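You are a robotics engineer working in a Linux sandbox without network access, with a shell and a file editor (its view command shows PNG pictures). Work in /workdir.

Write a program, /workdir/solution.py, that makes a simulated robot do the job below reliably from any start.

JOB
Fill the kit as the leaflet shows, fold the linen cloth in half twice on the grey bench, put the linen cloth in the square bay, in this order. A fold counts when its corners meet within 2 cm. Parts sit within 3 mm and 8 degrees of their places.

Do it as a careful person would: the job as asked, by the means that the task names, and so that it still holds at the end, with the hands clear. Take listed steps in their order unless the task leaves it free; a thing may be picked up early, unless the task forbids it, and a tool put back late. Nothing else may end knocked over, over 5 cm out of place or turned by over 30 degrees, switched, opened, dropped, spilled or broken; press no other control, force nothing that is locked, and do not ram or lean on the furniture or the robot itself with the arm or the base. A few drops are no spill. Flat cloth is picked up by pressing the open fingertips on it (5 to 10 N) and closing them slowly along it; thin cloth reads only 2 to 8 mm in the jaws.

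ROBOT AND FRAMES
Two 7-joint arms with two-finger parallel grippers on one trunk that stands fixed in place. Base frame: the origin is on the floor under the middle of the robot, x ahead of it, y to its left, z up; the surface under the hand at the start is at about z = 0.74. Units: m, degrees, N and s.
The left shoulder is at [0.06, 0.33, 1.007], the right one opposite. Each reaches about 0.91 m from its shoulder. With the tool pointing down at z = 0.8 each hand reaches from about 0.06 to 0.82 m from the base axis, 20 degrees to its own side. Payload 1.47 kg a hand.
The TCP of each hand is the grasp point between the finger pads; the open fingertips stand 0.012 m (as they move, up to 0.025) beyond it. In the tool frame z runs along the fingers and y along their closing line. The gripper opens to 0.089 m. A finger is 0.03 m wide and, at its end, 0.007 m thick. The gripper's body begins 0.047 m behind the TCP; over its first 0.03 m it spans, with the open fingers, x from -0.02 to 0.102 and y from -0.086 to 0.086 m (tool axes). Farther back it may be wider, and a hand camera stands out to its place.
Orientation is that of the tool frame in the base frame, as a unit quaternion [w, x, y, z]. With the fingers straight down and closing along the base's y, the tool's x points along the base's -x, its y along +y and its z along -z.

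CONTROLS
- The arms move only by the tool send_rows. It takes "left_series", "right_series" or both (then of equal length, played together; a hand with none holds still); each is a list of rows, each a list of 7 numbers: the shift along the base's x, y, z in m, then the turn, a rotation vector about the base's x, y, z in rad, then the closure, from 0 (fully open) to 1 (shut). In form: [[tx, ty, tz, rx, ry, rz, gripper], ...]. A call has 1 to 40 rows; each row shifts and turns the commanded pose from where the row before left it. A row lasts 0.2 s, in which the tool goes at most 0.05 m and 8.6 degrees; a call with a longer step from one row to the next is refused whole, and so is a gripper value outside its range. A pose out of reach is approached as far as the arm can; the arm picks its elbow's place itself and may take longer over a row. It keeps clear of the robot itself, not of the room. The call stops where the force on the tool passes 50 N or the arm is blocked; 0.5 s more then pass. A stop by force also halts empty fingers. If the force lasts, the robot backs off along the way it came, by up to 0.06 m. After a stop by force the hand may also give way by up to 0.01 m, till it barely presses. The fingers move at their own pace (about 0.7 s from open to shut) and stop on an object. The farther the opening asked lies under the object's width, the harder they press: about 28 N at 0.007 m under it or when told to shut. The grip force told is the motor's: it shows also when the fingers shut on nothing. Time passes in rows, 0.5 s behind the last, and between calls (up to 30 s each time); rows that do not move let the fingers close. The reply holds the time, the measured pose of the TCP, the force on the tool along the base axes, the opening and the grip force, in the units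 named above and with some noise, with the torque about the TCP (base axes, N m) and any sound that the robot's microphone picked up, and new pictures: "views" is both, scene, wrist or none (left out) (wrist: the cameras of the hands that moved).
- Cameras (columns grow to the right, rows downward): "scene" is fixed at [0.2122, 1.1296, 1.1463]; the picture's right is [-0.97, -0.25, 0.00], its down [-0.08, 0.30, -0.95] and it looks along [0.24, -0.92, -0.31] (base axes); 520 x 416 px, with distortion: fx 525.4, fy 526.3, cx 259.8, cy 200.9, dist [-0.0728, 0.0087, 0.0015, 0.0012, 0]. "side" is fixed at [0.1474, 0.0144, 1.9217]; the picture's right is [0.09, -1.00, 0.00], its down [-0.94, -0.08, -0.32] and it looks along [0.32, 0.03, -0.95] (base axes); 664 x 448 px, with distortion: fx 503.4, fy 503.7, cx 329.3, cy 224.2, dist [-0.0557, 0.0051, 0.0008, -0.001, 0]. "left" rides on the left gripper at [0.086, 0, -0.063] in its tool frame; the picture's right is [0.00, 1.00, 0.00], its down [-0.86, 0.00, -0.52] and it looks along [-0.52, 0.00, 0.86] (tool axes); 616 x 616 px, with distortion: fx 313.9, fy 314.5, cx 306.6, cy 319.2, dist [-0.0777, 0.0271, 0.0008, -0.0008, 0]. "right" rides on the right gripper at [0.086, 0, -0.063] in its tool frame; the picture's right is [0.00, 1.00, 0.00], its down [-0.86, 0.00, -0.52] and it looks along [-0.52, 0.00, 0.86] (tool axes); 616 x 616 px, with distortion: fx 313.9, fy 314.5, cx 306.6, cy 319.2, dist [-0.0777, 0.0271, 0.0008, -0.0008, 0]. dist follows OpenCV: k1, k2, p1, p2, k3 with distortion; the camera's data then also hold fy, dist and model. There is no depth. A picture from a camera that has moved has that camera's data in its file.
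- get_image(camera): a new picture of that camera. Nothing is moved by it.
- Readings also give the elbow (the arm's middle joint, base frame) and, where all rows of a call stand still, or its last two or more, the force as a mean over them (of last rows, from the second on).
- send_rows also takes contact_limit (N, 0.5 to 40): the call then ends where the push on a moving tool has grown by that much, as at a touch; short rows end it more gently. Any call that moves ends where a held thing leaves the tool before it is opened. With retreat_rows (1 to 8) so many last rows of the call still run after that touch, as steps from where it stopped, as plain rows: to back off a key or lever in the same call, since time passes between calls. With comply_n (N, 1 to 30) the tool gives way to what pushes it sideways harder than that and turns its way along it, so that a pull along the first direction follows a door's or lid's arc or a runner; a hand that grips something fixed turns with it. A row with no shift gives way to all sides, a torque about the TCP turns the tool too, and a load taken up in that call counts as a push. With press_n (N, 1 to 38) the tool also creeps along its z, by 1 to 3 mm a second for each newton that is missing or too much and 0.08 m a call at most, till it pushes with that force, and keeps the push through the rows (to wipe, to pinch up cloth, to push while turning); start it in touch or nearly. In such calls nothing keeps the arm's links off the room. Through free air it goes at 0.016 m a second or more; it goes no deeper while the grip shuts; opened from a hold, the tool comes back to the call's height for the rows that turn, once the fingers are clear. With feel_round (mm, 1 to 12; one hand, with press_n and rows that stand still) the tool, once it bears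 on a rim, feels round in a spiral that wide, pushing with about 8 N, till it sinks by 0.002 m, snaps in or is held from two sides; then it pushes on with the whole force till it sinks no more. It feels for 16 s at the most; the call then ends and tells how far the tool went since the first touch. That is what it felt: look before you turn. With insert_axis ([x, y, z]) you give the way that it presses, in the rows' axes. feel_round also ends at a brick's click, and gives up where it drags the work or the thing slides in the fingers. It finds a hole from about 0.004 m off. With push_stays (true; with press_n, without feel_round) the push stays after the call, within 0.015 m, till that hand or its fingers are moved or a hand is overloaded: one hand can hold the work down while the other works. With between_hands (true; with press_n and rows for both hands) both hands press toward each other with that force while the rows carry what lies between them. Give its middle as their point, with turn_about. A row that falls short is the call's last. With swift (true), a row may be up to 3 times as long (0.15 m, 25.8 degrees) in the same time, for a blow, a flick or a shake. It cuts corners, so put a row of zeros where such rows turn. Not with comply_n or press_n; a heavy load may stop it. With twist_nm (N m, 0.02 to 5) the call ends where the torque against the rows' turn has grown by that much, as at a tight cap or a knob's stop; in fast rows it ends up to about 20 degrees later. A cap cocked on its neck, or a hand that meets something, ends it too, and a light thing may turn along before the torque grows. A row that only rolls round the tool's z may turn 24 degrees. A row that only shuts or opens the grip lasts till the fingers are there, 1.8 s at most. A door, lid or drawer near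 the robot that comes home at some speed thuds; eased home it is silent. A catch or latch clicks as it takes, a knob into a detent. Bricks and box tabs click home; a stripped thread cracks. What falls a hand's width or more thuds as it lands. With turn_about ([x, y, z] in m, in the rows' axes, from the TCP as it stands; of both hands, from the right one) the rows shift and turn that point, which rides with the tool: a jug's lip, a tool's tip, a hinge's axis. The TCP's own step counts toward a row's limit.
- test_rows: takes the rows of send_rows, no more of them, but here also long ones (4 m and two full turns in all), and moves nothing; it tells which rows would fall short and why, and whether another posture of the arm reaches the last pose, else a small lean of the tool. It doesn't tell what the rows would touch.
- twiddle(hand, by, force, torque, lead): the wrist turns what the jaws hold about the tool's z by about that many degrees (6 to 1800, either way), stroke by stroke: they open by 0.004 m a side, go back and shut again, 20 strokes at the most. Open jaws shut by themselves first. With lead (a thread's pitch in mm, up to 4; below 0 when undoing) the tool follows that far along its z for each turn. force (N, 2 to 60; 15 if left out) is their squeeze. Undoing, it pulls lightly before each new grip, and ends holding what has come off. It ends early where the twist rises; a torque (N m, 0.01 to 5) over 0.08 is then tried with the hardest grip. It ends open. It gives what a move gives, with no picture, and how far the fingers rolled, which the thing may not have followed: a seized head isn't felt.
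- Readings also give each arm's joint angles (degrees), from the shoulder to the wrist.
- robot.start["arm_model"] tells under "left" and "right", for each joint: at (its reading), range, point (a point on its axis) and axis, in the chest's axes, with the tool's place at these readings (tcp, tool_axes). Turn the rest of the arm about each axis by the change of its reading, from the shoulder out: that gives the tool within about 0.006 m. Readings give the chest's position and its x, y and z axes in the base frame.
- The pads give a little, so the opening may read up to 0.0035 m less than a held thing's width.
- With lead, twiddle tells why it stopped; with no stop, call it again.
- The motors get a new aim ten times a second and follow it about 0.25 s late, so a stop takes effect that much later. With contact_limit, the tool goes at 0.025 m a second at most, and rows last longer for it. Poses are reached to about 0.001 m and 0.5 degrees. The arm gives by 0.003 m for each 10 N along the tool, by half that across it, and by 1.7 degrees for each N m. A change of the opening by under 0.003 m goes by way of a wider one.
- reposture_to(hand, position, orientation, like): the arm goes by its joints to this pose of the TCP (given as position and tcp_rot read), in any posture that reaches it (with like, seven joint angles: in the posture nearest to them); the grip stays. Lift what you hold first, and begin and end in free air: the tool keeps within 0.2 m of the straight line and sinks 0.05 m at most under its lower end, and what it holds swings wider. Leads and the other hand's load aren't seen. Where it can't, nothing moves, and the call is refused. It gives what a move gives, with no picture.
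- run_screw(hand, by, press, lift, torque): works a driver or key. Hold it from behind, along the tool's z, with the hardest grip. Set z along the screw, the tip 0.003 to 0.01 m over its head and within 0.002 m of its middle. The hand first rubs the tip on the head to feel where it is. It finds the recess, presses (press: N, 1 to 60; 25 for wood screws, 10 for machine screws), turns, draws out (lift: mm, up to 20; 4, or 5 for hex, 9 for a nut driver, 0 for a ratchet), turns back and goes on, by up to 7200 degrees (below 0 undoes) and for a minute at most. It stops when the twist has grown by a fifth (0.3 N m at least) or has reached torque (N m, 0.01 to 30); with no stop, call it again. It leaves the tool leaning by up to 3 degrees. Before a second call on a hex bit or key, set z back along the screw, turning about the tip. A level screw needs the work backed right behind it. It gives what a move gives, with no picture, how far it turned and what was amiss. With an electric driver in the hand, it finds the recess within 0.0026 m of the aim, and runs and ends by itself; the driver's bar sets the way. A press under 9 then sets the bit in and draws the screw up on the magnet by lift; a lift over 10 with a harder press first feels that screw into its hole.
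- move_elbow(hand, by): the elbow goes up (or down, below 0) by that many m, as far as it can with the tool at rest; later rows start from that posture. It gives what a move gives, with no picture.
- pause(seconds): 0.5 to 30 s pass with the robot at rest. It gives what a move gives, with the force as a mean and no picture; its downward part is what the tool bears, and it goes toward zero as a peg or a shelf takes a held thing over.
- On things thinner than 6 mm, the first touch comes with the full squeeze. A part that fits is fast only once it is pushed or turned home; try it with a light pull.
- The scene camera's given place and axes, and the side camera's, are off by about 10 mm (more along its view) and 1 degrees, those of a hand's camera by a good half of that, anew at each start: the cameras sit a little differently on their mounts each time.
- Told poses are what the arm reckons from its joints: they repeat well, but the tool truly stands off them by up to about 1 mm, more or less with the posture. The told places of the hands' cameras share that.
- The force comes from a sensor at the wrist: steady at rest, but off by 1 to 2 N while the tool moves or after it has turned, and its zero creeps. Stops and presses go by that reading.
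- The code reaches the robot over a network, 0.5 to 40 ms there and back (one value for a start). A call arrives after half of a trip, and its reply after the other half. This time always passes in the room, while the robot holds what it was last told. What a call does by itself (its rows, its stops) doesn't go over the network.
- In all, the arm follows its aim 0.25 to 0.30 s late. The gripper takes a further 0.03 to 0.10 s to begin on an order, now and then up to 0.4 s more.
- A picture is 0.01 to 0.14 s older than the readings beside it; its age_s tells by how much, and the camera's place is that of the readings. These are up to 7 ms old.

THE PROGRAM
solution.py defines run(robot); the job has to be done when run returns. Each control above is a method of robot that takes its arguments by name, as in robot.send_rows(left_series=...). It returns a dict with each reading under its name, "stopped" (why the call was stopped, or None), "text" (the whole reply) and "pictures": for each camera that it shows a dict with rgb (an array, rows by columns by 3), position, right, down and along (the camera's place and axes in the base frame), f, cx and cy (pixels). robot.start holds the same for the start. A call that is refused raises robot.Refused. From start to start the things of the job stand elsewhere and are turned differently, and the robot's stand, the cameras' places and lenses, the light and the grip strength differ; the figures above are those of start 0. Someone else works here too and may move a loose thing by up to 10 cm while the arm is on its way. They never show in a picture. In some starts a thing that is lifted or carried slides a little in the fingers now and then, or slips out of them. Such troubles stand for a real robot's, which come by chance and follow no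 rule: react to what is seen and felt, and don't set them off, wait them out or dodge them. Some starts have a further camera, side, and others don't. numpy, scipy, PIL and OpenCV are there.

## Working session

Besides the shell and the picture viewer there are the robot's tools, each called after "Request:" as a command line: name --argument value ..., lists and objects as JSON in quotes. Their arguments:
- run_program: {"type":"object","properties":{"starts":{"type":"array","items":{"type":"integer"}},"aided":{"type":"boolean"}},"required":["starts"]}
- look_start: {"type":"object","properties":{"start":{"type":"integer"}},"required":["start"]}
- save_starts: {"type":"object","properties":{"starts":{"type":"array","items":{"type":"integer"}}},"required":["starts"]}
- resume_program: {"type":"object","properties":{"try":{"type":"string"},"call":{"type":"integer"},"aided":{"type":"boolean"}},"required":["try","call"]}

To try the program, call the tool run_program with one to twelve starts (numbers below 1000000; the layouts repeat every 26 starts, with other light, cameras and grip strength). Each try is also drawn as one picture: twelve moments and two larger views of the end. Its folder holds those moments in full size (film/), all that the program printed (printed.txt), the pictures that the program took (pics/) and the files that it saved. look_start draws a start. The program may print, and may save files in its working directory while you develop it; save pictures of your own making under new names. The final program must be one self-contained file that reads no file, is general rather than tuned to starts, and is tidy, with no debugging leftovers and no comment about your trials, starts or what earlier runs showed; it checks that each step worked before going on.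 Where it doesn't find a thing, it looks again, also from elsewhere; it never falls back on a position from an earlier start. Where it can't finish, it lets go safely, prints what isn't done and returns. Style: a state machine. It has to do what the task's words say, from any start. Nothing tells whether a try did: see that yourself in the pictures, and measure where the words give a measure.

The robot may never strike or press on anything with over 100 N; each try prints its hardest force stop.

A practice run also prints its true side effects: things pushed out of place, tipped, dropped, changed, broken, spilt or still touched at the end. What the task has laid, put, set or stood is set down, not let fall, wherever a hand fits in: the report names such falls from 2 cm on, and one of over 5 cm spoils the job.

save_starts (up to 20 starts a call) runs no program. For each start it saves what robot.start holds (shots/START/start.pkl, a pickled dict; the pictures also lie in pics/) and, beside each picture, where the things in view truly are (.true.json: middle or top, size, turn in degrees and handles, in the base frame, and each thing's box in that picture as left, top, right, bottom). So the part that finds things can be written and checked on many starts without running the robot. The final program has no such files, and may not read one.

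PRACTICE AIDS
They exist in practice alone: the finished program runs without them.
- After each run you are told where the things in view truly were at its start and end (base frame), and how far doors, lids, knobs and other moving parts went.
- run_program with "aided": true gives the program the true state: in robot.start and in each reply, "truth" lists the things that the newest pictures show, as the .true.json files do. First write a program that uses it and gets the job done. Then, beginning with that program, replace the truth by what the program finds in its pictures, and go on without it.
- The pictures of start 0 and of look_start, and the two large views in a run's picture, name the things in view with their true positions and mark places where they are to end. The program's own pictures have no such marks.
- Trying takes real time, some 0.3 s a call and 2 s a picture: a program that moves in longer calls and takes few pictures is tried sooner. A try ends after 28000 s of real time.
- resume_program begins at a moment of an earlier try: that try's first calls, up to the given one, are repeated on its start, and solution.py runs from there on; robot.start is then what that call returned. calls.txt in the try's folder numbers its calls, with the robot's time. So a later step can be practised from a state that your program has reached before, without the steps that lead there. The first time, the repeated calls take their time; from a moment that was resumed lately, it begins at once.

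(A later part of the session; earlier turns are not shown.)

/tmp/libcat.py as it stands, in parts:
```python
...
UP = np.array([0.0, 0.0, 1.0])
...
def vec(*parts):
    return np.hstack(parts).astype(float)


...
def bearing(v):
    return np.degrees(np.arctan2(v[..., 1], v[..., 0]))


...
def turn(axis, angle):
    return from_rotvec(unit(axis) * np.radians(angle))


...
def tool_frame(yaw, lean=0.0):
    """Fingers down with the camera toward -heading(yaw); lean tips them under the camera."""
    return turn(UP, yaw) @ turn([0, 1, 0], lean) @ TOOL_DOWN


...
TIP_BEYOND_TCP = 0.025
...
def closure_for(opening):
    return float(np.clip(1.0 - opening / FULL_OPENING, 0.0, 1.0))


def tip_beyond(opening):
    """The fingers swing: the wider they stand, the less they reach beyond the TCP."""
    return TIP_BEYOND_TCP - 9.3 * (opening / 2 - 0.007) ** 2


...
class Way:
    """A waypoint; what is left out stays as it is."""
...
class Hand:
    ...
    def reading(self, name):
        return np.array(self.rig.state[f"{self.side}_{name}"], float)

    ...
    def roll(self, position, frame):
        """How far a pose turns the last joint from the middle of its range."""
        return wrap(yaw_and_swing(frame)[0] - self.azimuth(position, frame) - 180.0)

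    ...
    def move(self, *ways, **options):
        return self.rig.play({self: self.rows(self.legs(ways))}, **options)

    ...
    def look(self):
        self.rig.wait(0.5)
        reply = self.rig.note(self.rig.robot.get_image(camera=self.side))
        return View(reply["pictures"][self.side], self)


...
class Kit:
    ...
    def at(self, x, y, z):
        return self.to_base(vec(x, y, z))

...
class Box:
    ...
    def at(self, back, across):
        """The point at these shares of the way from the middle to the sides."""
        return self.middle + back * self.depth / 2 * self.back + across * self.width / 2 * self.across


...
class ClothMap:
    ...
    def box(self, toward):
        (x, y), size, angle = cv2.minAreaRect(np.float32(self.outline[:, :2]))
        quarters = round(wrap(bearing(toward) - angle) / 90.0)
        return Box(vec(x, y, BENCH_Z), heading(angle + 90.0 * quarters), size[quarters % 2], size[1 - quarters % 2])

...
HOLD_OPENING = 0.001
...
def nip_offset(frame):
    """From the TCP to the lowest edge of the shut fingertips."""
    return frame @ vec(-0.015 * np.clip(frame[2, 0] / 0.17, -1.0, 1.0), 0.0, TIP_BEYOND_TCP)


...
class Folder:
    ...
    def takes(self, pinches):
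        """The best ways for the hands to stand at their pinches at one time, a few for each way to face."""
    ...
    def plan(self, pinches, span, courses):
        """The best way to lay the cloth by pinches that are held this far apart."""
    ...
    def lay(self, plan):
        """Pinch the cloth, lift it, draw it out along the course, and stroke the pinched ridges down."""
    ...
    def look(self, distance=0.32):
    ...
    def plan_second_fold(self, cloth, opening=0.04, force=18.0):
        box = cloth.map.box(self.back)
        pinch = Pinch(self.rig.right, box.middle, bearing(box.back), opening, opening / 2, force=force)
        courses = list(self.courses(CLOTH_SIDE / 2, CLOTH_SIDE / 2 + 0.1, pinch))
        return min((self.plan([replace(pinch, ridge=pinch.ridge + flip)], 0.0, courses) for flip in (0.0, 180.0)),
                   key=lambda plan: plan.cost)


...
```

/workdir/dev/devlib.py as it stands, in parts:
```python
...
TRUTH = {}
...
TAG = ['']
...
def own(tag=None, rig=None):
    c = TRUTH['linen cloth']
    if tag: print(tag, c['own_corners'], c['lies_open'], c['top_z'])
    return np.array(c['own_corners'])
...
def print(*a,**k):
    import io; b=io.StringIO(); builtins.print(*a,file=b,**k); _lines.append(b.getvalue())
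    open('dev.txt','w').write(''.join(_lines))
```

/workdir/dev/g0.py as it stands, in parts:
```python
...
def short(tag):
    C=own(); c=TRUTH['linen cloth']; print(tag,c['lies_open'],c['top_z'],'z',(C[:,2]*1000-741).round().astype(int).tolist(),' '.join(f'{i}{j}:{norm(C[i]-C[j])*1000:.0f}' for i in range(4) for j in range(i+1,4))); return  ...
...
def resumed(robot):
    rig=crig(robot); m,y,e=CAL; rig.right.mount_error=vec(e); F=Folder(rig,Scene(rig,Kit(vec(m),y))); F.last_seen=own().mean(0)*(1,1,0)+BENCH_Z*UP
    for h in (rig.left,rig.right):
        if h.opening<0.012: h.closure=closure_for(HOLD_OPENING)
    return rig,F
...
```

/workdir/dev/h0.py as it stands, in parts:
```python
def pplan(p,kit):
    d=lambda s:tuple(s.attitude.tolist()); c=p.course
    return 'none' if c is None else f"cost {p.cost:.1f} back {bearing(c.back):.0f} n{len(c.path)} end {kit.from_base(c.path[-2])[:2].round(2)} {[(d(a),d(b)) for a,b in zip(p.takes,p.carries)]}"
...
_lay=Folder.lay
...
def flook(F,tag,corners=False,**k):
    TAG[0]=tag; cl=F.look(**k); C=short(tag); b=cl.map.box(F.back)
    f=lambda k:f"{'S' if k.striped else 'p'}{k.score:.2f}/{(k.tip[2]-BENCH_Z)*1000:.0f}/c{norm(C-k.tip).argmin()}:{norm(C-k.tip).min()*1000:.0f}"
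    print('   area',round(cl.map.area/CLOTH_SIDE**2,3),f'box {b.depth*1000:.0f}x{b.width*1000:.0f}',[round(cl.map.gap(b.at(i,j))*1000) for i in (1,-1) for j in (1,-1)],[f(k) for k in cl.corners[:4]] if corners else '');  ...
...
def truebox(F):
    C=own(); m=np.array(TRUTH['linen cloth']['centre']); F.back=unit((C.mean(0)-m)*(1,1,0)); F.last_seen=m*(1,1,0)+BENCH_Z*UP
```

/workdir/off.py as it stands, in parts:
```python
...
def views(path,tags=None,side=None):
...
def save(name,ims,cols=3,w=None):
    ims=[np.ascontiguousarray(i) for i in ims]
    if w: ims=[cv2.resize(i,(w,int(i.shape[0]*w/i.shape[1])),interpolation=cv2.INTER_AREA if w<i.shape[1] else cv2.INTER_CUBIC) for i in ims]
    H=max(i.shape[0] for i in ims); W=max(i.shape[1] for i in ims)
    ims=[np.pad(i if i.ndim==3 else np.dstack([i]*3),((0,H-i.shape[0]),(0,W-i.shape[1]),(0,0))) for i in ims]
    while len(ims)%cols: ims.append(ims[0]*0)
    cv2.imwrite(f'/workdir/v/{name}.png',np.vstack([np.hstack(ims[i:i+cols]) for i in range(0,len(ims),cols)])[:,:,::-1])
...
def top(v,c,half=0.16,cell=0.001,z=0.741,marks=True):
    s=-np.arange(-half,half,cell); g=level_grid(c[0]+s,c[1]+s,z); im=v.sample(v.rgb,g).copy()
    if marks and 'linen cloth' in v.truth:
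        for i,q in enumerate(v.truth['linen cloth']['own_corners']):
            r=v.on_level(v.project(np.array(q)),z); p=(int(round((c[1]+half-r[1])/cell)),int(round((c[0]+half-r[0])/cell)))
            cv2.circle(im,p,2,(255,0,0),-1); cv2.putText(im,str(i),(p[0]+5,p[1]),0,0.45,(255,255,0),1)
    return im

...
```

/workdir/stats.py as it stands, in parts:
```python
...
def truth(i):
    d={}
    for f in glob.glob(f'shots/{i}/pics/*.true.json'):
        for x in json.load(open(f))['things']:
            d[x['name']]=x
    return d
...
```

View /workdir/v/a.png

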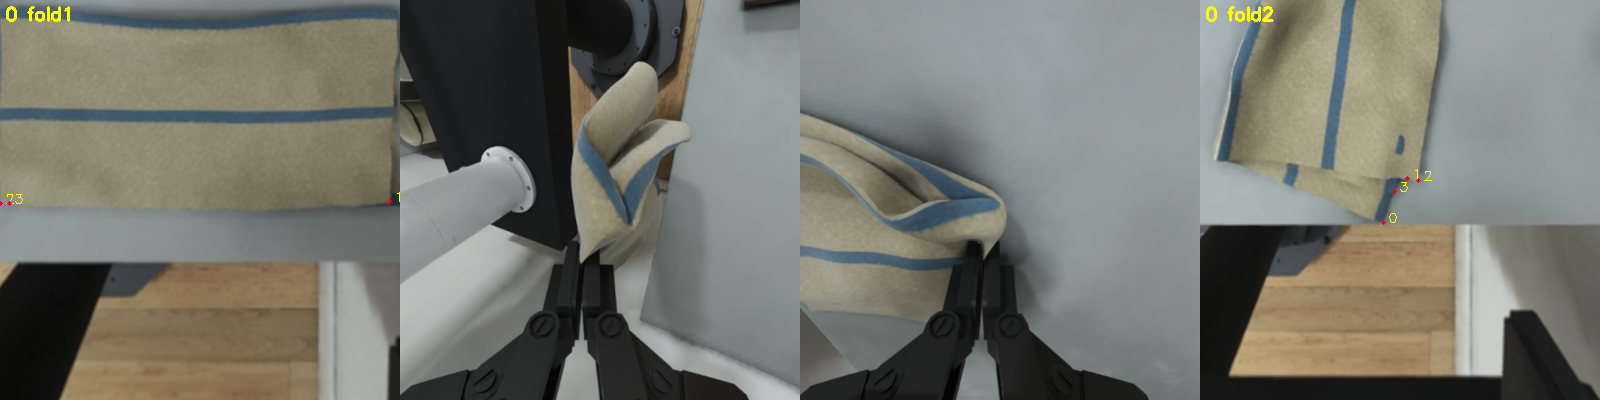

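```bash
cd /workdir && cat > dev/i0.py <<'E'
def snap(R,tag='mid'):
    TAG[0]=tag; R.look(); C=short('  '+tag+f' {R.opening*1000:.1f}'); return C
def edge_take(R,point,out,opening,force=7,yawflip=None,rows=None):
    """point = middle between the pads; out = direction out of the cloth"""
    frs=[tool_frame(bearing(out)+s) for s in (90,-90)]
    fr=min(frs,key=lambda f:abs(R.roll(point,f))); pos=point-nip_offset(fr)
    R.move(Way(vec(R.position[:2],max(R.position[2],0.83))),Way(pos+0.06*UP,fr,closure_for(opening)),Way(pos+0.005*UP+(TIP_BEYOND_TCP-tip_beyond(opening))*fr[:,2],step=0.015))
    R.move(Way(rows=4),Way(closure=closure_for(HOLD_OPENING),rows=rows or int(opening/0.0035)),Way(rows=3),press_n=force,insert_axis=[0,0,-1])
    print('  take',round(R.opening*1000,1),R.reading('gripper_force'))
    return fr
def nipway(p,fr,axis,tilt,**k):
    f=turn(axis,tilt)@fr; return Way(p-TIP_BEYOND_TCP*f[:,2],f,**k)
E
cat > dev/i1.py <<'E'
@guarded
def run(robot):
    rig,F=resumed(robot); truebox(F); cl=flook(F,'fold1',distance=0.27); R=rig.right; box=cl.map.box(F.back)
    end=1; out=end*box.across; go=-out; op=0.04; inset=0.010
    A=box.at(0,end); L=box.width
    fr=edge_take(R,A+inset*go,out,op); snap(R)
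    axis=np.cross(out,UP)
    P=lambda s,h,t=0,**k: nipway(A+s*go+h*UP,fr,axis,t,**{'step':0.015,**k})
    R.move(P(0.03,0.035),P(0.07,0.07),P(L/2,0.10)); snap(R)
    R.move(P(L-0.07,0.06),P(L-0.025,0.012),P(L-0.02,0.008)); snap(R)
    R.move(Way(closure=closure_for(op),rows=4),Way(rows=2)); snap(R)
    R.move(P(L+0.03,0.008,step=0.008),Way(rows=2)); snap(R)
    R.move(P(L+0.03,0.08)); F.last_seen=A+0.75*L*go; F.back=out
    flook(F,'fold2',distance=0.22)
E
./rs 032_start0 "dev/i0.py dev/i1.py"
```

```text
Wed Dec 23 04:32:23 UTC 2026
```

Request:
resume_program --try "032_start0" --call 69 --aided true

```text
start 0: the program ran to its end; ended at 191 s after 15 calls; force stops 0; side effects: none; picture: runs/036_start0/film.png
truly, at the start (base frame, m): green gel jar middle [0.432, 0.355, 0.766], turned -100.0 degrees; blue gel jar middle [0.445, 0.298, 0.766], turned 0.0 degrees; pink gel jar middle [0.364, 0.533, 0.754], turned -78.0 degrees; purple gel jar middle [0.515, 0.377, 0.766], turned 95.0 degrees; beige gel jar middle [0.505, 0.295, 0.766], turned 107.0 degrees; ring mould middle [0.427, 0.523, 0.751], turned 147.0 degrees; mixing beaker middle [0.626, 0.405, 0.772], turned 27.0 degrees; gloss bottle middle [0.385, 0.438, 0.791], turned 125.0 degrees; yellow tint bottle middle [0.377, 0.35, 0.787], turned -49.0 degrees; red tint bottle middle [0.666, 0.339, 0.787], turned 37.0 degrees; small resin bottle middle [0.588, 0.497, 0.787], turned 167.0 degrees; linen cloth middle [0.571, -0.324, 0.76], its own corners [[0.644, -0.424, 0.741], [0.592, -0.345, 0.741], [0.525, -0.253, 0.741], [0.463, -0.361, 0.741]], 25% lying open; grey bench top [0.735, 0.205, 0.74], turned -90.0 degrees; square bay top [0.512, -0.006, 0.757], turned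 -90.0 degrees; class kit middle [0.512, 0.077, 0.762], turned -90.0 degrees; kit board middle [0.63, 0.175, 0.75], turned -90.0 degrees
truly, at the end (base frame, m): green gel jar middle [0.432, 0.355, 0.766], turned -100.0 degrees; blue gel jar middle [0.445, 0.298, 0.766], turned 0.0 degrees; pink gel jar middle [0.364, 0.533, 0.754], turned -78.0 degrees; purple gel jar middle [0.515, 0.377, 0.766], turned 95.0 degrees; beige gel jar middle [0.505, 0.295, 0.766], turned 107.0 degrees; ring mould middle [0.427, 0.523, 0.751], turned 147.0 degrees; mixing beaker middle [0.626, 0.405, 0.772], turned 27.0 degrees; gloss bottle middle [0.385, 0.438, 0.791], turned 125.0 degrees; yellow tint bottle middle [0.377, 0.35, 0.787], turned -49.0 degrees; red tint bottle middle [0.666, 0.339, 0.787], turned 37.0 degrees; small resin bottle middle [0.588, 0.497, 0.787], turned 167.0 degrees; linen cloth middle [0.442, -0.278, 0.742], its own corners [[0.379, -0.418, 0.746], [0.382, -0.408, 0.746], [0.379, -0.137, 0.742], [0.378, -0.145, 0.741]], 49% lying open; grey bench top [0.735, 0.205, 0.74], turned -90.0 degrees; square bay top [0.512, -0.006, 0.757], turned -90.0 degrees; class kit middle [0.512, 0.077, 0.762], turned -90.0 degrees; kit board middle [0.63, 0.175, 0.75], turned -90.0 degrees
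```

```bash
cd /workdir && H=0.16 ./cshow 036 mid,fold2 3
```

```text
== 036_start0
fold1 0.5 0.758 z [5, 5, 0, 0] 01:10 02:280 03:274 12:270 13:264 23:6
   area 0.516 box 141x281 [7, 4, 3, 3]
  take 0.0 1.1
  mid 0.0 0.49 0.754 z [5, 5, 1, 0] 01:10 02:281 03:273 12:271 13:263 23:8
  ! 191.2 ['stopped in row 3 (right hand): the held thing left the tool; the commanded pose is now the measured one']
TROUBLE stopped in row 3 (right hand): the held thing left the tool; the commanded pose is now the measured one
```

View /workdir/v/a.png

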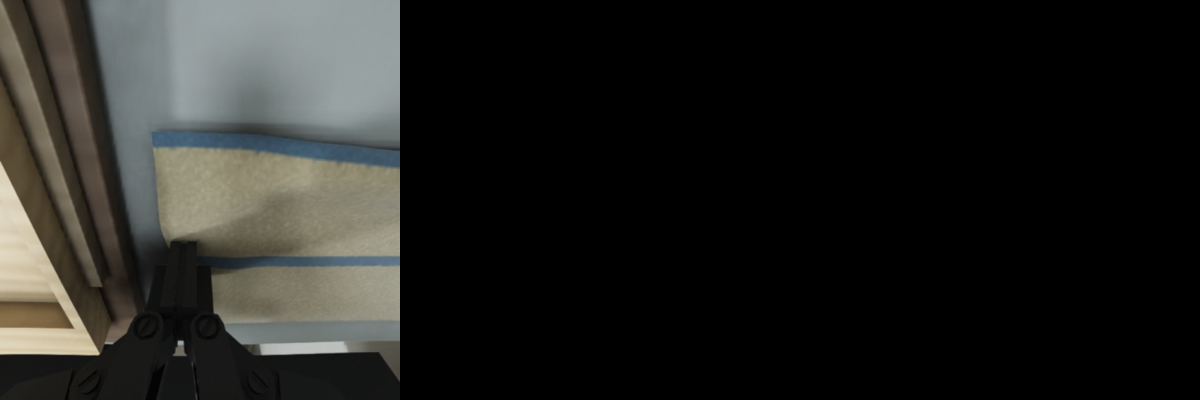

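```bash
cd /workdir && sed -i 's/end=1; out/end=-1; out/' dev/i1.py && sed -i "s/print('  take',round(R.opening\*1000,1),R.reading('gripper_force'))/print('  take',round(R.opening*1000,1),R.reading('gripper_force'),'z',round((R.position+nip_offset(R.frame))[2]*1000-740,1))/" dev/i0.py && ./rs 032_start0 "dev/i0.py dev/i1.py"
```

```text
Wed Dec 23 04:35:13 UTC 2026
```

Request:
resume_program --try "032_start0" --call 69 --aided true

```text
start 0: the program ran to its end; ended at 213 s after 37 calls; force stops 0; side effects: none; picture: runs/037_start0/film.png
truly, at the start (base frame, m): green gel jar middle [0.432, 0.355, 0.766], turned -100.0 degrees; blue gel jar middle [0.445, 0.298, 0.766], turned 0.0 degrees; pink gel jar middle [0.364, 0.533, 0.754], turned -78.0 degrees; purple gel jar middle [0.515, 0.377, 0.766], turned 95.0 degrees; beige gel jar middle [0.505, 0.295, 0.766], turned 107.0 degrees; ring mould middle [0.427, 0.523, 0.751], turned 147.0 degrees; mixing beaker middle [0.626, 0.405, 0.772], turned 27.0 degrees; gloss bottle middle [0.385, 0.438, 0.791], turned 125.0 degrees; yellow tint bottle middle [0.377, 0.35, 0.787], turned -49.0 degrees; red tint bottle middle [0.666, 0.339, 0.787], turned 37.0 degrees; small resin bottle middle [0.588, 0.497, 0.787], turned 167.0 degrees; linen cloth middle [0.571, -0.324, 0.76], its own corners [[0.644, -0.424, 0.741], [0.592, -0.345, 0.741], [0.525, -0.253, 0.741], [0.463, -0.361, 0.741]], 25% lying open; grey bench top [0.735, 0.205, 0.74], turned -90.0 degrees; square bay top [0.512, -0.006, 0.757], turned -90.0 degrees; class kit middle [0.512, 0.077, 0.762], turned -90.0 degrees; kit board middle [0.63, 0.175, 0.75], turned -90.0 degrees
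truly, at the end (base frame, m): green gel jar middle [0.432, 0.357, 0.766], turned -100.0 degrees; blue gel jar middle [0.445, 0.3, 0.766], turned 0.0 degrees; pink gel jar middle [0.364, 0.533, 0.754], turned -78.0 degrees; purple gel jar middle [0.515, 0.379, 0.766], turned 95.0 degrees; beige gel jar middle [0.505, 0.297, 0.766], turned 107.0 degrees; ring mould middle [0.427, 0.523, 0.751], turned 147.0 degrees; mixing beaker middle [0.626, 0.406, 0.772], turned 27.0 degrees; gloss bottle middle [0.385, 0.44, 0.791], turned 125.0 degrees; yellow tint bottle middle [0.377, 0.352, 0.787], turned -49.0 degrees; red tint bottle middle [0.666, 0.34, 0.787], turned 37.0 degrees; small resin bottle middle [0.588, 0.497, 0.787], turned 167.0 degrees; linen cloth middle [0.428, -0.234, 0.747], its own corners [[0.325, -0.333, 0.737], [0.395, -0.181, 0.768], [0.373, -0.147, 0.742], [0.374, -0.154, 0.741]], 34% lying open; grey bench top [0.735, 0.205, 0.74], turned -90.0 degrees; square bay top [0.512, -0.004, 0.757], turned -90.0 degrees; class kit middle [0.512, 0.079, 0.762], turned -90.0 degrees; kit board middle [0.63, 0.177, 0.75], turned -90.0 degrees
```

```bash
cd /workdir && H=0.16 ./cshow 037 mid,fold2 3
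```

```text
== 037_start0
fold1 0.5 0.758 z [5, 5, 0, 0] 01:10 02:280 03:274 12:270 13:264 23:6
   area 0.515 box 140x281 [6, 4, 2, 4]
  take 1.3 28.3 z 1.4
  mid 1.3 0.5 0.754 z [4, 2, 0, 0] 01:12 02:280 03:274 12:273 13:267 23:6
  mid 1.3 0.42 0.847 z [5, 89, 0, 0] 01:146 02:277 03:271 12:185 13:179 23:6
  mid 1.3 0.33 0.781 z [-5, 3, 1, 0] 01:164 02:191 03:185 12:36 13:31 23:6
  mid 40.5 0.34 0.779 z [-4, 20, 1, 0] 01:159 02:192 03:186 12:53 13:47 23:7
  mid 42.0 0.34 0.779 z [-4, 27, 1, 0] 01:170 02:192 03:186 12:48 13:44 23:7
fold2 0.34 0.779 z [-4, 27, 1, 0] 01:170 02:192 03:186 12:48 13:44 23:7
   area 0.344 box 218x165 [9, 81, 27, 1]
```

View /workdir/v/a.png

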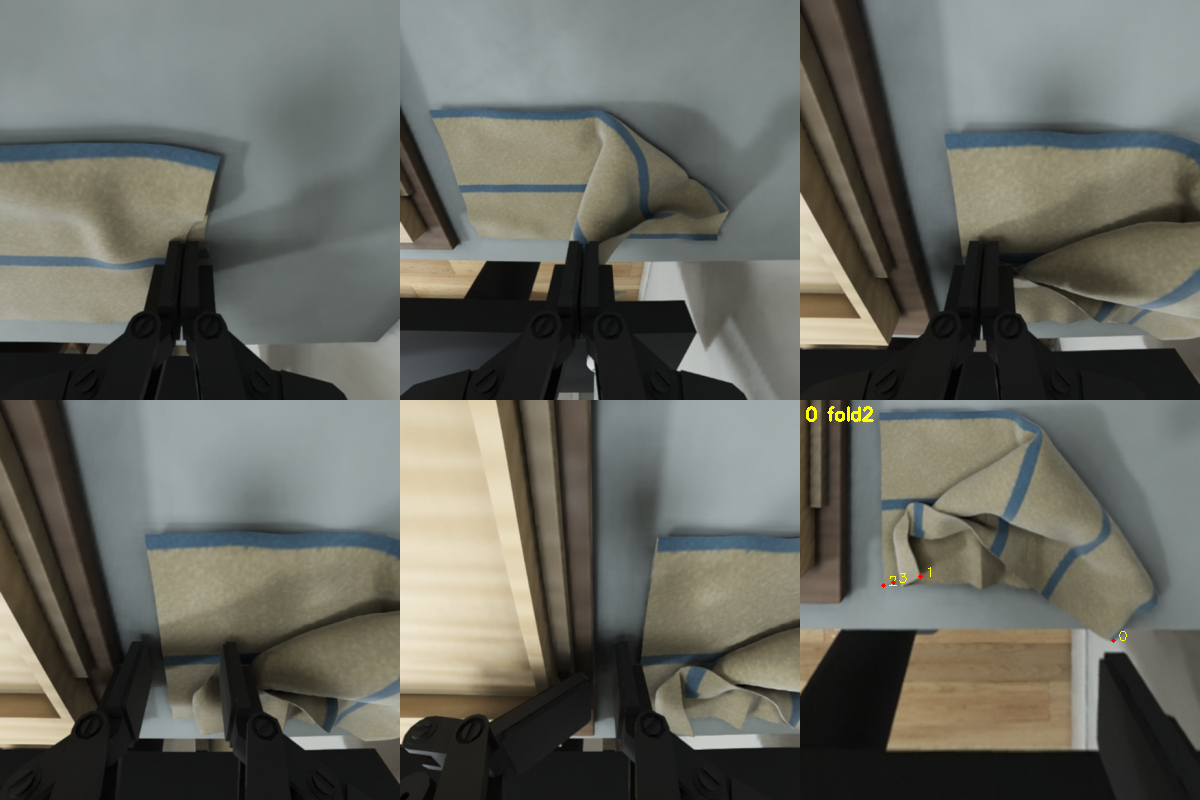

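```bash
cd /workdir && cat runs/034_start0/dev.txt runs/033_start0/dev.txt | cut -c1-200
cat >> dev/i0.py <<'E'
def mv(tag,C0,u):
    C=own(); print('   ',tag,'in',(((C-C0)@u)*1000*(-1,-1,1,1)).round(0),'top',TRUTH['linen cloth']['top_z'])
def spied_lay(F,plan):
    rig=F.rig; R=rig.right; _t=rig.together; n=[0]
    def tg(w,**k):
        if n[0]==0: snap(R)
        r=_t(w,**k); n[0]+=1
        if n[0]<2: snap(R)
        return r
    rig.together=tg; F.lay(plan); rig.together=_t
def pleat(F,box,inset,op,lift,force=8):
    R=F.rig.right; p=box.at(-1,0)+inset*box.back
    fr=edge_take(R,p,box.across,op,force); snap(R)
    if lift: R.move(Way(R.position+lift*UP,step=0.01),Way(rows=2)); snap(R); R.move(Way(R.position-(lift-0.012)*UP*LOWER,step=0.01))
    R.move(Way(closure=closure_for(0.03),rows=3),Way(R.position+0.05*UP,step=0.02)); snap(R)
E
cat > dev/i2.py <<'E'
LOWER=0
@guarded
def run(robot):
    rig,F=resumed(robot); truebox(F); cl=flook(F,'fold1',distance=0.27); R=rig.right; box=cl.map.box(F.back)
    pleat(F,box,0.012,0.06,0.04)
    spied_lay(F,F.plan_second_fold(cl,0.06,8.0)); flook(F,'fold2',distance=0.22)
E
./rs 032_start0 "dev/i0.py dev/i2.py"
```

```text
3 0.04 0 open 2.0 22.3 fz 2.6 moved in [ 4. 10. 15.  4.] torque [ 0.18 -0.09  0.02]
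     after [1.  6.  9.9 0. ] 0.757
6 0.04 0 open 2.5 13.9 fz 9.0 moved in [18.1 19.  26.8 21.9] torque [ 0.21 -0.1   0.02]
     after [ 4.1  2.1 11.8  6.8] 0.762
18 0.04 0 open 4.5 7.1 fz 17.7 moved in [15.7 16.7 15.3 15.3] torque [ 0.13 -0.06  0.  ]
     after [10.6 11.6 11.3 11.3] 0.771
6 0.04 25 open 2.7 20.3 fz 5.8 moved in [13.  17.9 16.3 15.2] torque [ 0.16 -0.03  0.09]
     after [-2. -2. -7. -9.] 0.769
3 0.04 25 open 2.5 28.2 fz 2.5 moved in [3.8 7.8 9.9 5.1] torque [0.23 0.01 0.11]
     after [-3.2 -2.1 -0.2 -3. ] 0.769
fold1 0.5 0.758 z [5, 5, 0, 0] 01:10 02:280 03:274 12:270 13:264 23:6
   area 0.516 box 141x280 [6, 4, 2, 4] 
  plan cost 0.3 back -180 n6 end [-0.04 -0.34] [((180, 0, -15), (180, 0, -15))]
  take right 192 [ 0.3 -0.2  1.3] 8.0 12.2
mid 0.12 0.916 z [5, 18, 5, 6] 01:20 02:30 03:21 12:44 13:32 23:14
mid 0.21 0.775 z [1, 3, 0, 0] 01:19 02:29 03:35 12:17 13:17 23:23
fold2 0.23 0.774 z [3, 3, 0, 0] 01:18 02:28 03:32 12:15 13:15 23:22
   area 0.228 box 145x138 [9, 8, 35, 9] 
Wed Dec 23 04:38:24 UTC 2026
```

Request:
resume_program --try "032_start0" --call 69 --aided true

```text
start 0: the program ran to its end; ended at 241 s after 42 calls; force stops 0; side effects: none; picture: runs/038_start0/film.png
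truly, at the start (base frame, m): green gel jar middle [0.432, 0.355, 0.766], turned -100.0 degrees; blue gel jar middle [0.445, 0.298, 0.766], turned 0.0 degrees; pink gel jar middle [0.364, 0.533, 0.754], turned -78.0 degrees; purple gel jar middle [0.515, 0.377, 0.766], turned 95.0 degrees; beige gel jar middle [0.505, 0.295, 0.766], turned 107.0 degrees; ring mould middle [0.427, 0.523, 0.751], turned 147.0 degrees; mixing beaker middle [0.626, 0.405, 0.772], turned 27.0 degrees; gloss bottle middle [0.385, 0.438, 0.791], turned 125.0 degrees; yellow tint bottle middle [0.377, 0.35, 0.787], turned -49.0 degrees; red tint bottle middle [0.666, 0.339, 0.787], turned 37.0 degrees; small resin bottle middle [0.588, 0.497, 0.787], turned 167.0 degrees; linen cloth middle [0.571, -0.324, 0.76], its own corners [[0.644, -0.424, 0.741], [0.592, -0.345, 0.741], [0.525, -0.253, 0.741], [0.463, -0.361, 0.741]], 25% lying open; grey bench top [0.735, 0.205, 0.74], turned -90.0 degrees; square bay top [0.512, -0.006, 0.757], turned -90.0 degrees; class kit middle [0.512, 0.077, 0.762], turned -90.0 degrees; kit board middle [0.63, 0.175, 0.75], turned -90.0 degrees
truly, at the end (base frame, m): green gel jar middle [0.432, 0.355, 0.766], turned -100.0 degrees; blue gel jar middle [0.445, 0.298, 0.766], turned 0.0 degrees; pink gel jar middle [0.364, 0.533, 0.754], turned -78.0 degrees; purple gel jar middle [0.515, 0.377, 0.766], turned 95.0 degrees; beige gel jar middle [0.505, 0.295, 0.766], turned 107.0 degrees; ring mould middle [0.427, 0.523, 0.751], turned 147.0 degrees; mixing beaker middle [0.626, 0.405, 0.772], turned 27.0 degrees; gloss bottle middle [0.385, 0.438, 0.791], turned 125.0 degrees; yellow tint bottle middle [0.377, 0.35, 0.787], turned -49.0 degrees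; red tint bottle middle [0.666, 0.339, 0.787], turned 37.0 degrees; small resin bottle middle [0.588, 0.497, 0.787], turned 167.0 degrees; linen cloth middle [0.487, -0.243, 0.744], its own corners [[0.398, -0.287, 0.741], [0.415, -0.284, 0.741], [0.417, -0.299, 0.746], [0.42, -0.297, 0.744]], 27% lying open; grey bench top [0.735, 0.205, 0.74], turned -90.0 degrees; square bay top [0.512, -0.006, 0.757], turned -90.0 degrees; class kit middle [0.512, 0.077, 0.762], turned -90.0 degrees; kit board middle [0.63, 0.175, 0.75], turned -90.0 degrees
```

```bash
cd /workdir && H=0.16 ./cshow 038 mid,fold2 3
```

```text
== 038_start0
fold1 0.5 0.758 z [5, 5, 0, 0] 01:10 02:280 03:274 12:270 13:264 23:6
   area 0.515 box 141x281 [6, 5, 2, 4]
  take 2.7 11.2 z 1.6
  mid 2.7 0.42 0.771 z [4, 4, 1, 0] 01:10 02:254 03:248 12:244 13:238 23:6
  mid 2.7 0.4 0.805 z [4, 4, 1, 0] 01:10 02:244 03:237 12:234 13:227 23:7
  mid 30.0 0.41 0.784 z [4, 4, 1, 0] 01:10 02:245 03:238 12:235 13:228 23:7
  plan cost 0.0 back -180 n6 end [-0.04 -0.34] [((0, 0, 0), (0, 0, 0))]
  take right 210 [-1.3  0.7  1.3] 2.7 16.8
  mid 2.7 0.32 0.791 z [5, 5, 0, 0] 01:15 02:191 03:185 12:176 13:170 23:6
  mid 2.5 0.09 0.947 z [47, 63, 75, 76] 01:18 02:36 03:30 12:30 13:18 23:15
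fold2 0.27 0.771 z [0, 0, 5, 3] 01:17 02:23 03:24 12:16 13:14 23:4
   area 0.278 box 153x142 [10, 7, 7, 8]
```

View /workdir/v/a.png

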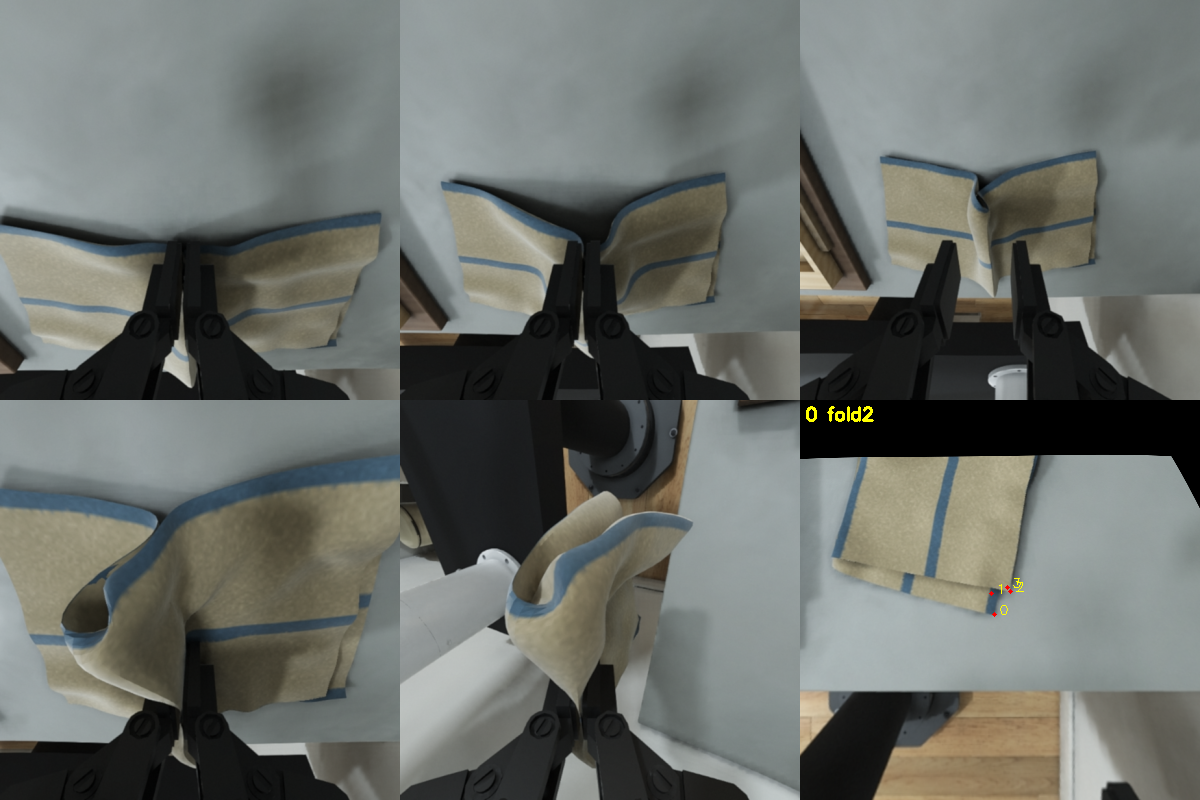

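```bash
cd /workdir && for r in runs/03[0-2]*; do echo $r; grep -E '^(laid|fold1|fold2|  plan)' $r/dev.txt | cut -c1-150; done; cat > /tmp/t.py <<'E'
from off import *
ims=[]
for s in (0,1,2,5):
  for t in ('laid','fold1'):
    V=views(f'032_start{s}',[t]); v=V[1]; c=np.array(v.truth['linen cloth']['own_corners']); print(s,t,c.round(3).tolist())
    m=np.array(v.truth['linen cloth']['centre']); im=top(v,m,0.18,0.18/200); cv2.putText(im,f'{s} {t}',(5,20),0,0.6,(255,255,0),2); ims.append(im)
save('a',ims,4)
E
./py /tmp/t.py
```

```text
runs/030_start0
laid 0.96 0.756 z [0, 0, 0, 15] 01:267 02:385 03:266 12:270 13:360 23:253
runs/031_start0
runs/031_start1
runs/031_start2
runs/031_start5
runs/032_start0
  plan cost 2.5 back 180 n6 end [ 0.1  -0.36] [((180, -15, 30), (180, 0, 30)), ((0, 0, 0), (0, 0, 0))]
laid 0.95 0.767 z [1, 0, 0, 26] 01:267 02:388 03:255 12:271 13:352 23:257
  plan cost 0.0 back 180 n6 end [-0.03 -0.36] [((0, 0, 0), (0, 0, 0)), ((0, 0, 0), (0, 0, 0))]
fold1 0.5 0.758 z [5, 5, 0, 0] 01:10 02:280 03:274 12:270 13:264 23:6
  plan cost 0.0 back 180 n6 end [-0.04 -0.34] [((0, 0, 0), (0, 0, 0))]
fold2 0.28 0.772 z [0, 0, 2, 1] 01:34 02:33 03:33 12:7 13:2 23:5
runs/032_start1
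  plan cost 1.1 back 180 n6 end [ 0.09 -0.36] [((180, 0, 30), (180, 0, 30)), ((0, 0, 0), (0, 0, 0))]
laid 0.94 0.757 z [3, 0, 0, 14] 01:248 02:378 03:271 12:270 13:366 23:263
  plan cost 0.0 back 180 n6 end [-0.03 -0.36] [((0, 0, 0), (0, 0, 0)), ((0, 0, 0), (0, 0, 0))]
fold1 0.51 0.754 z [0, 1, 1, 0] 01:9 02:281 03:273 12:272 13:264 23:8
  plan cost 0.0 back 180 n6 end [-0.04 -0.34] [((0, 0, 0), (0, 0, 0))]
fold2 0.29 0.761 z [0, 0, 0, 0] 01:29 02:33 03:34 12:12 13:10 23:3
runs/032_start2
  plan cost 1.8 back 12 n9 end [-0.04 -0.4 ] [((180, 0, 15), (180, 0, 15)), ((0, 0, 0), (0, 0, 0))]
laid 0.96 0.752 z [0, 0, 2, 3] 01:268 02:393 03:269 12:268 13:365 23:268
  plan cost 1.6 back 24 n9 end [-0.07 -0.39] [((180, 0, 0), (180, 0, 0)), ((0, 0, 0), (0, 0, 0))]
fold1 0.51 0.751 z [7, 7, 6, 4] 01:14 02:285 03:274 12:272 13:260 23:12
  plan cost 2.1 back 0 n9 end [-0.02 -0.34] [((0, 0, -15), (0, 0, -15))]
fold2 0.27 0.762 z [6, 8, 0, 0] 01:19 02:14 03:10 12:10 13:16 23:9
runs/032_start5
  plan cost 1.1 back 180 n6 end [ 0.09 -0.36] [((180, 0, 30), (180, 0, 30)), ((0, 0, 0), (0, 0, 0))]
laid 0.97 0.756 z [2, 0, 0, 15] 01:264 02:388 03:268 12:270 13:365 23:263
  plan cost 0.0 back 180 n6 end [-0.03 -0.36] [((0, 0, 0), (0, 0, 0)), ((0, 0, 0), (0, 0, 0))]
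fold1 0.5 0.752 z [3, 5, 1, 0] 01:9 02:279 03:270 12:271 13:262 23:9
  plan cost 0.0 back 180 n6 end [-0.04 -0.34] [((0, 0, 0), (0, 0, 0))]
fold2 0.27 0.775 z [0, 0, 6, 1] 01:31 02:33 03:33 12:12 13:4 23:8
0 laid [[0.652, -0.409, 0.742], [0.385, -0.398, 0.741], [0.385, -0.127, 0.741], [0.639, -0.156, 0.767]]
0 fold1 [[0.379, -0.421, 0.746], [0.382, -0.411, 0.746], [0.378, -0.141, 0.741], [0.378, -0.147, 0.741]]
1 laid [[0.574, -0.38, 0.744], [0.327, -0.353, 0.741], [0.34, -0.083, 0.741], [0.601, -0.111, 0.755]]
1 fold1 [[0.327, -0.369, 0.741], [0.329, -0.36, 0.742], [0.325, -0.088, 0.742], [0.325, -0.096, 0.741]]
2 laid [[0.301, -0.472, 0.741], [0.559, -0.401, 0.741], [0.508, -0.138, 0.743], [0.249, -0.208, 0.744]]
2 fold1 [[0.44, -0.403, 0.748], [0.431, -0.392, 0.748], [0.327, -0.141, 0.747], [0.331, -0.152, 0.745]]
5 laid [[0.601, -0.315, 0.743], [0.337, -0.313, 0.741], [0.324, -0.043, 0.741], [0.587, -0.048, 0.756]]
5 fold1 [[0.325, -0.315, 0.744], [0.329, -0.307, 0.746], [0.327, -0.036, 0.742], [0.328, -0.045, 0.741]]
```

View /workdir/v/a.png

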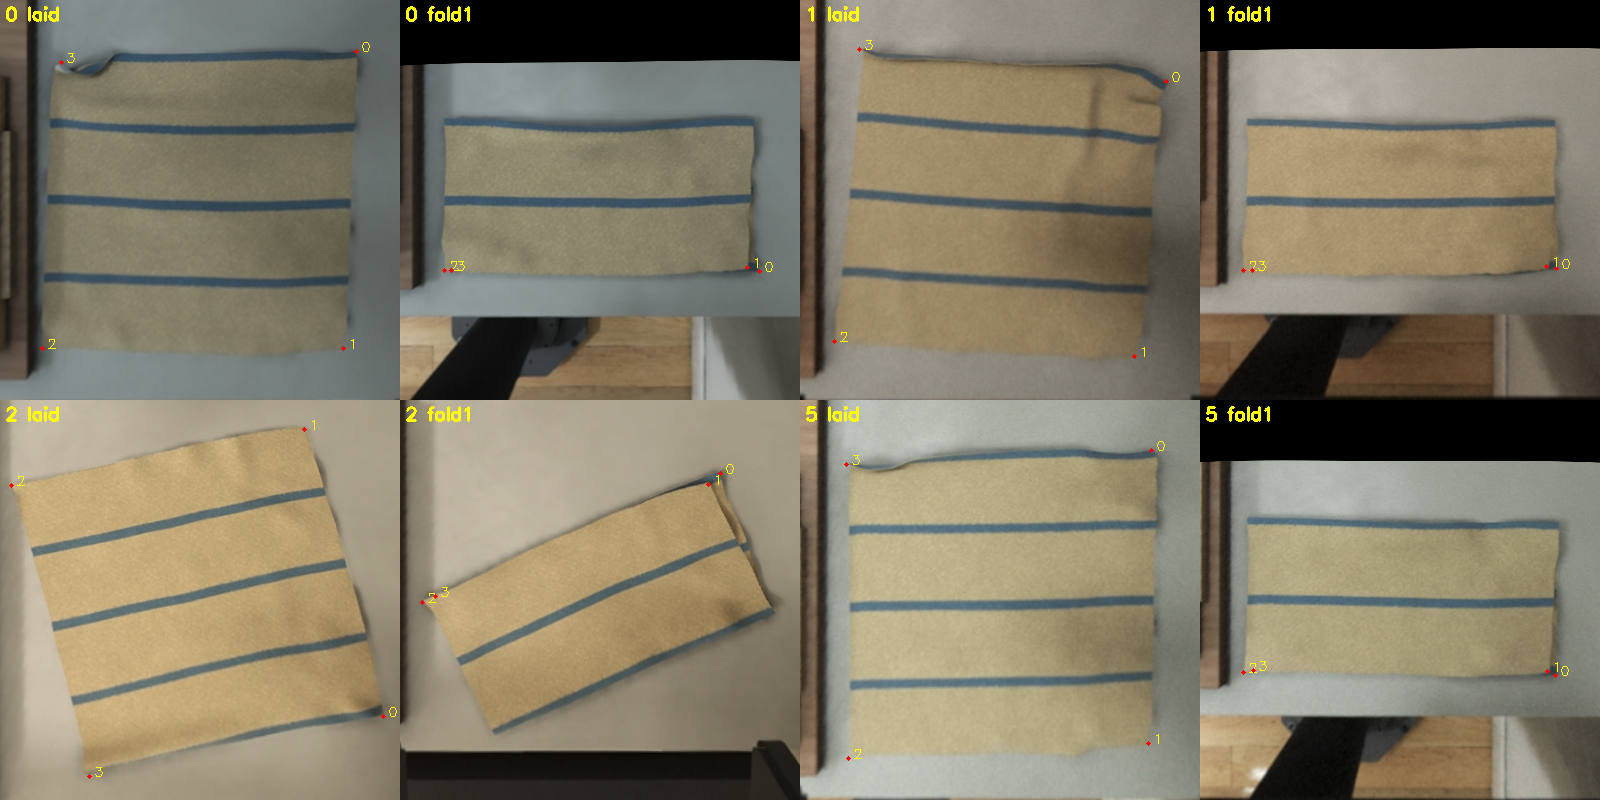

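```bash
cd /workdir && grep -hE "02:3[5-9][0-9]|02:4[0-9][0-9]" runs/*/dev.txt runs/*/printed.txt 2>/dev/null | sed -E 's/\[\[.*\]\]//' | cut -c1-150 | head -50; grep -lE "02:3[5-9][0-9]" runs/*/dev.txt | tr '\n' ' '
```

```text
start  0.93 0.758 gaps ['01:262', '02:385', '03:234', '12:271', '13:328', '23:246']
flat  0.93 0.758 gaps ['01:262', '02:385', '03:234', '12:271', '13:328', '23:246']
pinched  0.85 0.757 gaps ['01:234', '02:370', '03:242', '12:274', '13:313', '23:219']
start  0.93 0.758 gaps ['01:262', '02:385', '03:234', '12:271', '13:328', '23:246']
free  0.95 0.756 gaps ['01:262', '02:387', '03:235', '12:274', '13:330', '23:249']
  hang 0.09 1.051 z [305, 64, 41, 285] 01:241 02:369 03:262 12:263 13:345 23:244
  hang 0.07 1.043 z [302, 42, 35, 280] 01:261 02:385 03:267 12:261 13:345 23:245
laid 0.94 0.754 z [7, 2, 5, 0] 01:258 02:386 03:265 12:269 13:357 23:259
  hang 0.1 1.044 z [289, 39, 39, 285] 01:255 02:373 03:271 12:234 13:334 23:248
laid 0.93 0.754 z [0, 0, 1, 4] 01:223 02:389 03:273 12:246 13:316 23:263
  hang 0.08 1.038 z [284, 53, 30, 281] 01:233 02:369 03:270 12:251 13:340 23:251
laid 0.87 0.76 z [13, 0, 0, 0] 01:209 02:352 03:268 12:266 13:360 23:265
hang 0.1 1.044 z [289, 39, 40, 285] 01:255 02:373 03:271 12:234 13:333 23:247
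xshake 0.09 1.044 z [290, 36, 41, 285] 01:259 02:380 03:273 12:243 13:336 23:248
zshake 0.09 1.045 z [290, 37, 39, 283] 01:256 02:378 03:274 12:247 13:342 23:244
touch 0.17 0.975 z [220, 0, 1, 213] 01:224 02:358 03:274 12:243 13:318 23:215
drag 0.3 0.976 z [221, 0, 0, 213] 01:235 02:374 03:274 12:269 13:336 23:224
up 0.09 1.056 z [301, 47, 50, 293] 01:256 02:378 03:272 12:255 13:346 23:244
hang 0.09 1.051 z [305, 64, 41, 285] 01:241 02:369 03:262 12:263 13:345 23:244
front 0.1 0.809 z [58, -183, -187, 56] 01:242 02:371 03:266 12:264 13:347 23:244
down 0.91 0.764 z [14, 0, 0, 10] 01:246 02:372 03:266 12:271 13:353 23:243
open 0.94 0.758 z [0, 0, 0, 7] 01:263 02:384 03:264 12:270 13:338 23:226
up 0.96 0.756 z [0, 0, 0, 15] 01:267 02:385 03:266 12:270 13:360 23:253
laid 0.96 0.756 z [0, 0, 0, 15] 01:267 02:385 03:266 12:270 13:360 23:253
laid 0.95 0.767 z [1, 0, 0, 26] 01:267 02:388 03:255 12:271 13:352 23:257
laid 0.94 0.757 z [3, 0, 0, 14] 01:248 02:378 03:271 12:270 13:366 23:263
laid 0.96 0.752 z [0, 0, 2, 3] 01:268 02:393 03:269 12:268 13:365 23:268
laid 0.97 0.756 z [2, 0, 0, 15] 01:264 02:388 03:268 12:270 13:365 23:263
runs/022_start0/dev.txt runs/023_start0/dev.txt runs/026_start0/dev.txt runs/026_start1/dev.txt runs/026_start2/dev.txt runs/026_start5/dev.txt runs/027_start2/dev.txt runs/028_start0/dev.txt runs/030_start0/dev.txt runs/032_start0/dev.txt runs/032_start1/dev.txt runs/032_start2/dev.txt runs/032_start5/dev.txt 
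```

```bash
cd /workdir && cat >> dev/i0.py <<'E'
def along(tag,u,m):
    C=own(); print(f'   {tag:8s}',((C-m)@u*1000).round().astype(int).tolist(),'depth',((C-m)@np.cross(UP,u)*1000).round().astype(int).tolist(),'top',round(TRUTH['linen cloth']['top_z']*1000-740))
def fold2_pleat(F,cl,op1=0.05,lift=0.05,op2=0.05,z2=0.008,inset=0.012,shift=0.0):
    R=F.rig.right; box=cl.map.box(F.back); plan=F.plan_second_fold(cl,0.04); print('  plan',pplan(plan,F.kit)); st=plan.takes[0]; fr=st.ways[0].frame
    def S(tag): TAG[0]='mid'; R.look(); along(tag+f' {R.opening*1000:.1f}',box.across,box.middle)
    pos=lambda p,h,o=0.0: p+h*UP-nip_offset(fr)+(TIP_BEYOND_TCP-tip_beyond(o))*fr[:,2]*(o>0)
    A=box.at(-1,0)+inset*box.back; M=box.middle+shift*box.back
    R.move(Way(vec(R.position[:2],max(R.position[2],0.83))),Way(pos(A,0.06),fr,closure_for(op1)),Way(pos(A,0.005,op1),step=0.015))
    along('flat',box.across,box.middle)
    R.move(Way(rows=4),Way(closure=closure_for(HOLD_OPENING),rows=int(op1/0.0035)),Way(rows=3),press_n=8,insert_axis=[0,0,-1]); S('edge')
    R.move(Way(pos(A,lift),step=0.01),Way(rows=2)); S('lift')
    R.move(Way(closure=closure_for(op2),rows=4),Way(pos(M,lift,op2),step=0.015),Way(pos(M,z2,op2),step=0.01)); S('over')
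    R.move(Way(pos(M,z2),closure=closure_for(HOLD_OPENING),rows=10),Way(rows=4)); S('regrip')
    F.approach=F.take=lambda *a:None
    _t=F.rig.together; n=[0]
    def tg(w,**k):
        r=_t(w,**k); n[0]+=1
        if n[0]<2: snap(R)
        return r
    F.rig.together=tg; _lay(F,plan); F.rig.together=_t; del F.approach,F.take
    cl=flook(F,'fold2',distance=0.22); b=cl.map.box(F.back); along('final',b.back,b.at(-1,0)); return cl
E
cat > dev/i2.py <<'E'
@guarded
def run(robot):
    rig,F=resumed(robot); truebox(F); cl=flook(F,'fold1',distance=0.27)
    fold2_pleat(F,cl)
E
./rs 032_start0 "dev/i0.py dev/i2.py"
```

```text
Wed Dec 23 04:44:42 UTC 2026
```

Request:
resume_program --try "032_start0" --call 69 --aided true

```text
start 0: the program ran to its end; ended at 254 s after 38 calls; force stops 0; side effects: none; picture: runs/039_start0/film.png
truly, at the start (base frame, m): green gel jar middle [0.432, 0.355, 0.766], turned -100.0 degrees; blue gel jar middle [0.445, 0.298, 0.766], turned 0.0 degrees; pink gel jar middle [0.364, 0.533, 0.754], turned -78.0 degrees; purple gel jar middle [0.515, 0.377, 0.766], turned 95.0 degrees; beige gel jar middle [0.505, 0.295, 0.766], turned 107.0 degrees; ring mould middle [0.427, 0.523, 0.751], turned 147.0 degrees; mixing beaker middle [0.626, 0.405, 0.772], turned 27.0 degrees; gloss bottle middle [0.385, 0.438, 0.791], turned 125.0 degrees; yellow tint bottle middle [0.377, 0.35, 0.787], turned -49.0 degrees; red tint bottle middle [0.666, 0.339, 0.787], turned 37.0 degrees; small resin bottle middle [0.588, 0.497, 0.787], turned 167.0 degrees; linen cloth middle [0.571, -0.324, 0.76], its own corners [[0.644, -0.424, 0.741], [0.592, -0.345, 0.741], [0.525, -0.253, 0.741], [0.463, -0.361, 0.741]], 25%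 lying open; grey bench top [0.735, 0.205, 0.74], turned -90.0 degrees; square bay top [0.512, -0.006, 0.757], turned -90.0 degrees; class kit middle [0.512, 0.077, 0.762], turned -90.0 degrees; kit board middle [0.63, 0.175, 0.75], turned -90.0 degrees
truly, at the end (base frame, m): green gel jar middle [0.432, 0.355, 0.766], turned -100.0 degrees; blue gel jar middle [0.445, 0.298, 0.766], turned 0.0 degrees; pink gel jar middle [0.364, 0.533, 0.754], turned -78.0 degrees; purple gel jar middle [0.515, 0.377, 0.766], turned 95.0 degrees; beige gel jar middle [0.505, 0.295, 0.766], turned 107.0 degrees; ring mould middle [0.427, 0.523, 0.751], turned 147.0 degrees; mixing beaker middle [0.626, 0.405, 0.772], turned 27.0 degrees; gloss bottle middle [0.385, 0.438, 0.791], turned 125.0 degrees; yellow tint bottle middle [0.377, 0.35, 0.787], turned -49.0 degrees; red tint bottle middle [0.666, 0.339, 0.787], turned 37.0 degrees; small resin bottle middle [0.588, 0.497, 0.787], turned 167.0 degrees; linen cloth middle [0.49, -0.249, 0.744], its own corners [[0.405, -0.31, 0.741], [0.424, -0.299, 0.741], [0.437, -0.319, 0.746], [0.436, -0.317, 0.743]], 28% lying open; grey bench top [0.735, 0.205, 0.74], turned -90.0 degrees; square bay top [0.512, -0.006, 0.757], turned -90.0 degrees; class kit middle [0.512, 0.077, 0.762], turned -90.0 degrees; kit board middle [0.63, 0.175, 0.75], turned -90.0 degrees
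```

```bash
cd /workdir && sed -i "s/c=(c.max(0)+c.min(0))\/2/c=np.array(v.truth['linen cloth']['centre'])/" cshow && H=0.12 ./cshow 039 mid,fold2 3
```

```text
== 039_start0
fold1 0.5 0.758 z [5, 5, 0, 0] 01:10 02:280 03:274 12:270 13:264 23:6
   area 0.514 box 140x281 [7, 4, 2, 4]
  plan cost 0.0 back -180 n6 end [-0.03 -0.34] [((0, 0, 0), (0, 0, 0))]
   flat     [-141, -131, 139, 133] depth [65, 62, 66, 66] top 7
   edge 2.7 [-132, -116, 124, 119] depth [46, 41, 50, 50] top 22
   lift 2.7 [-127, -110, 115, 110] depth [38, 34, 39, 40] top 64
   over 49.5 [-126, -111, 115, 110] depth [38, 35, 39, 40] top 42
   regrip 2.5 [-114, -95, 82, 80] depth [46, 42, 57, 57] top 47
  mid 2.5 0.09 0.948 z [55, 73, 87, 87] 01:20 02:33 03:32 12:23 13:19 23:7
fold2 0.28 0.773 z [0, 0, 5, 2] 01:22 02:34 03:32 12:24 13:22 23:4
   area 0.295 box 162x143 [12, 9, 7, 11]
   final    [162, 144, 130, 131] depth [64, 53, 73, 71] top 33
```

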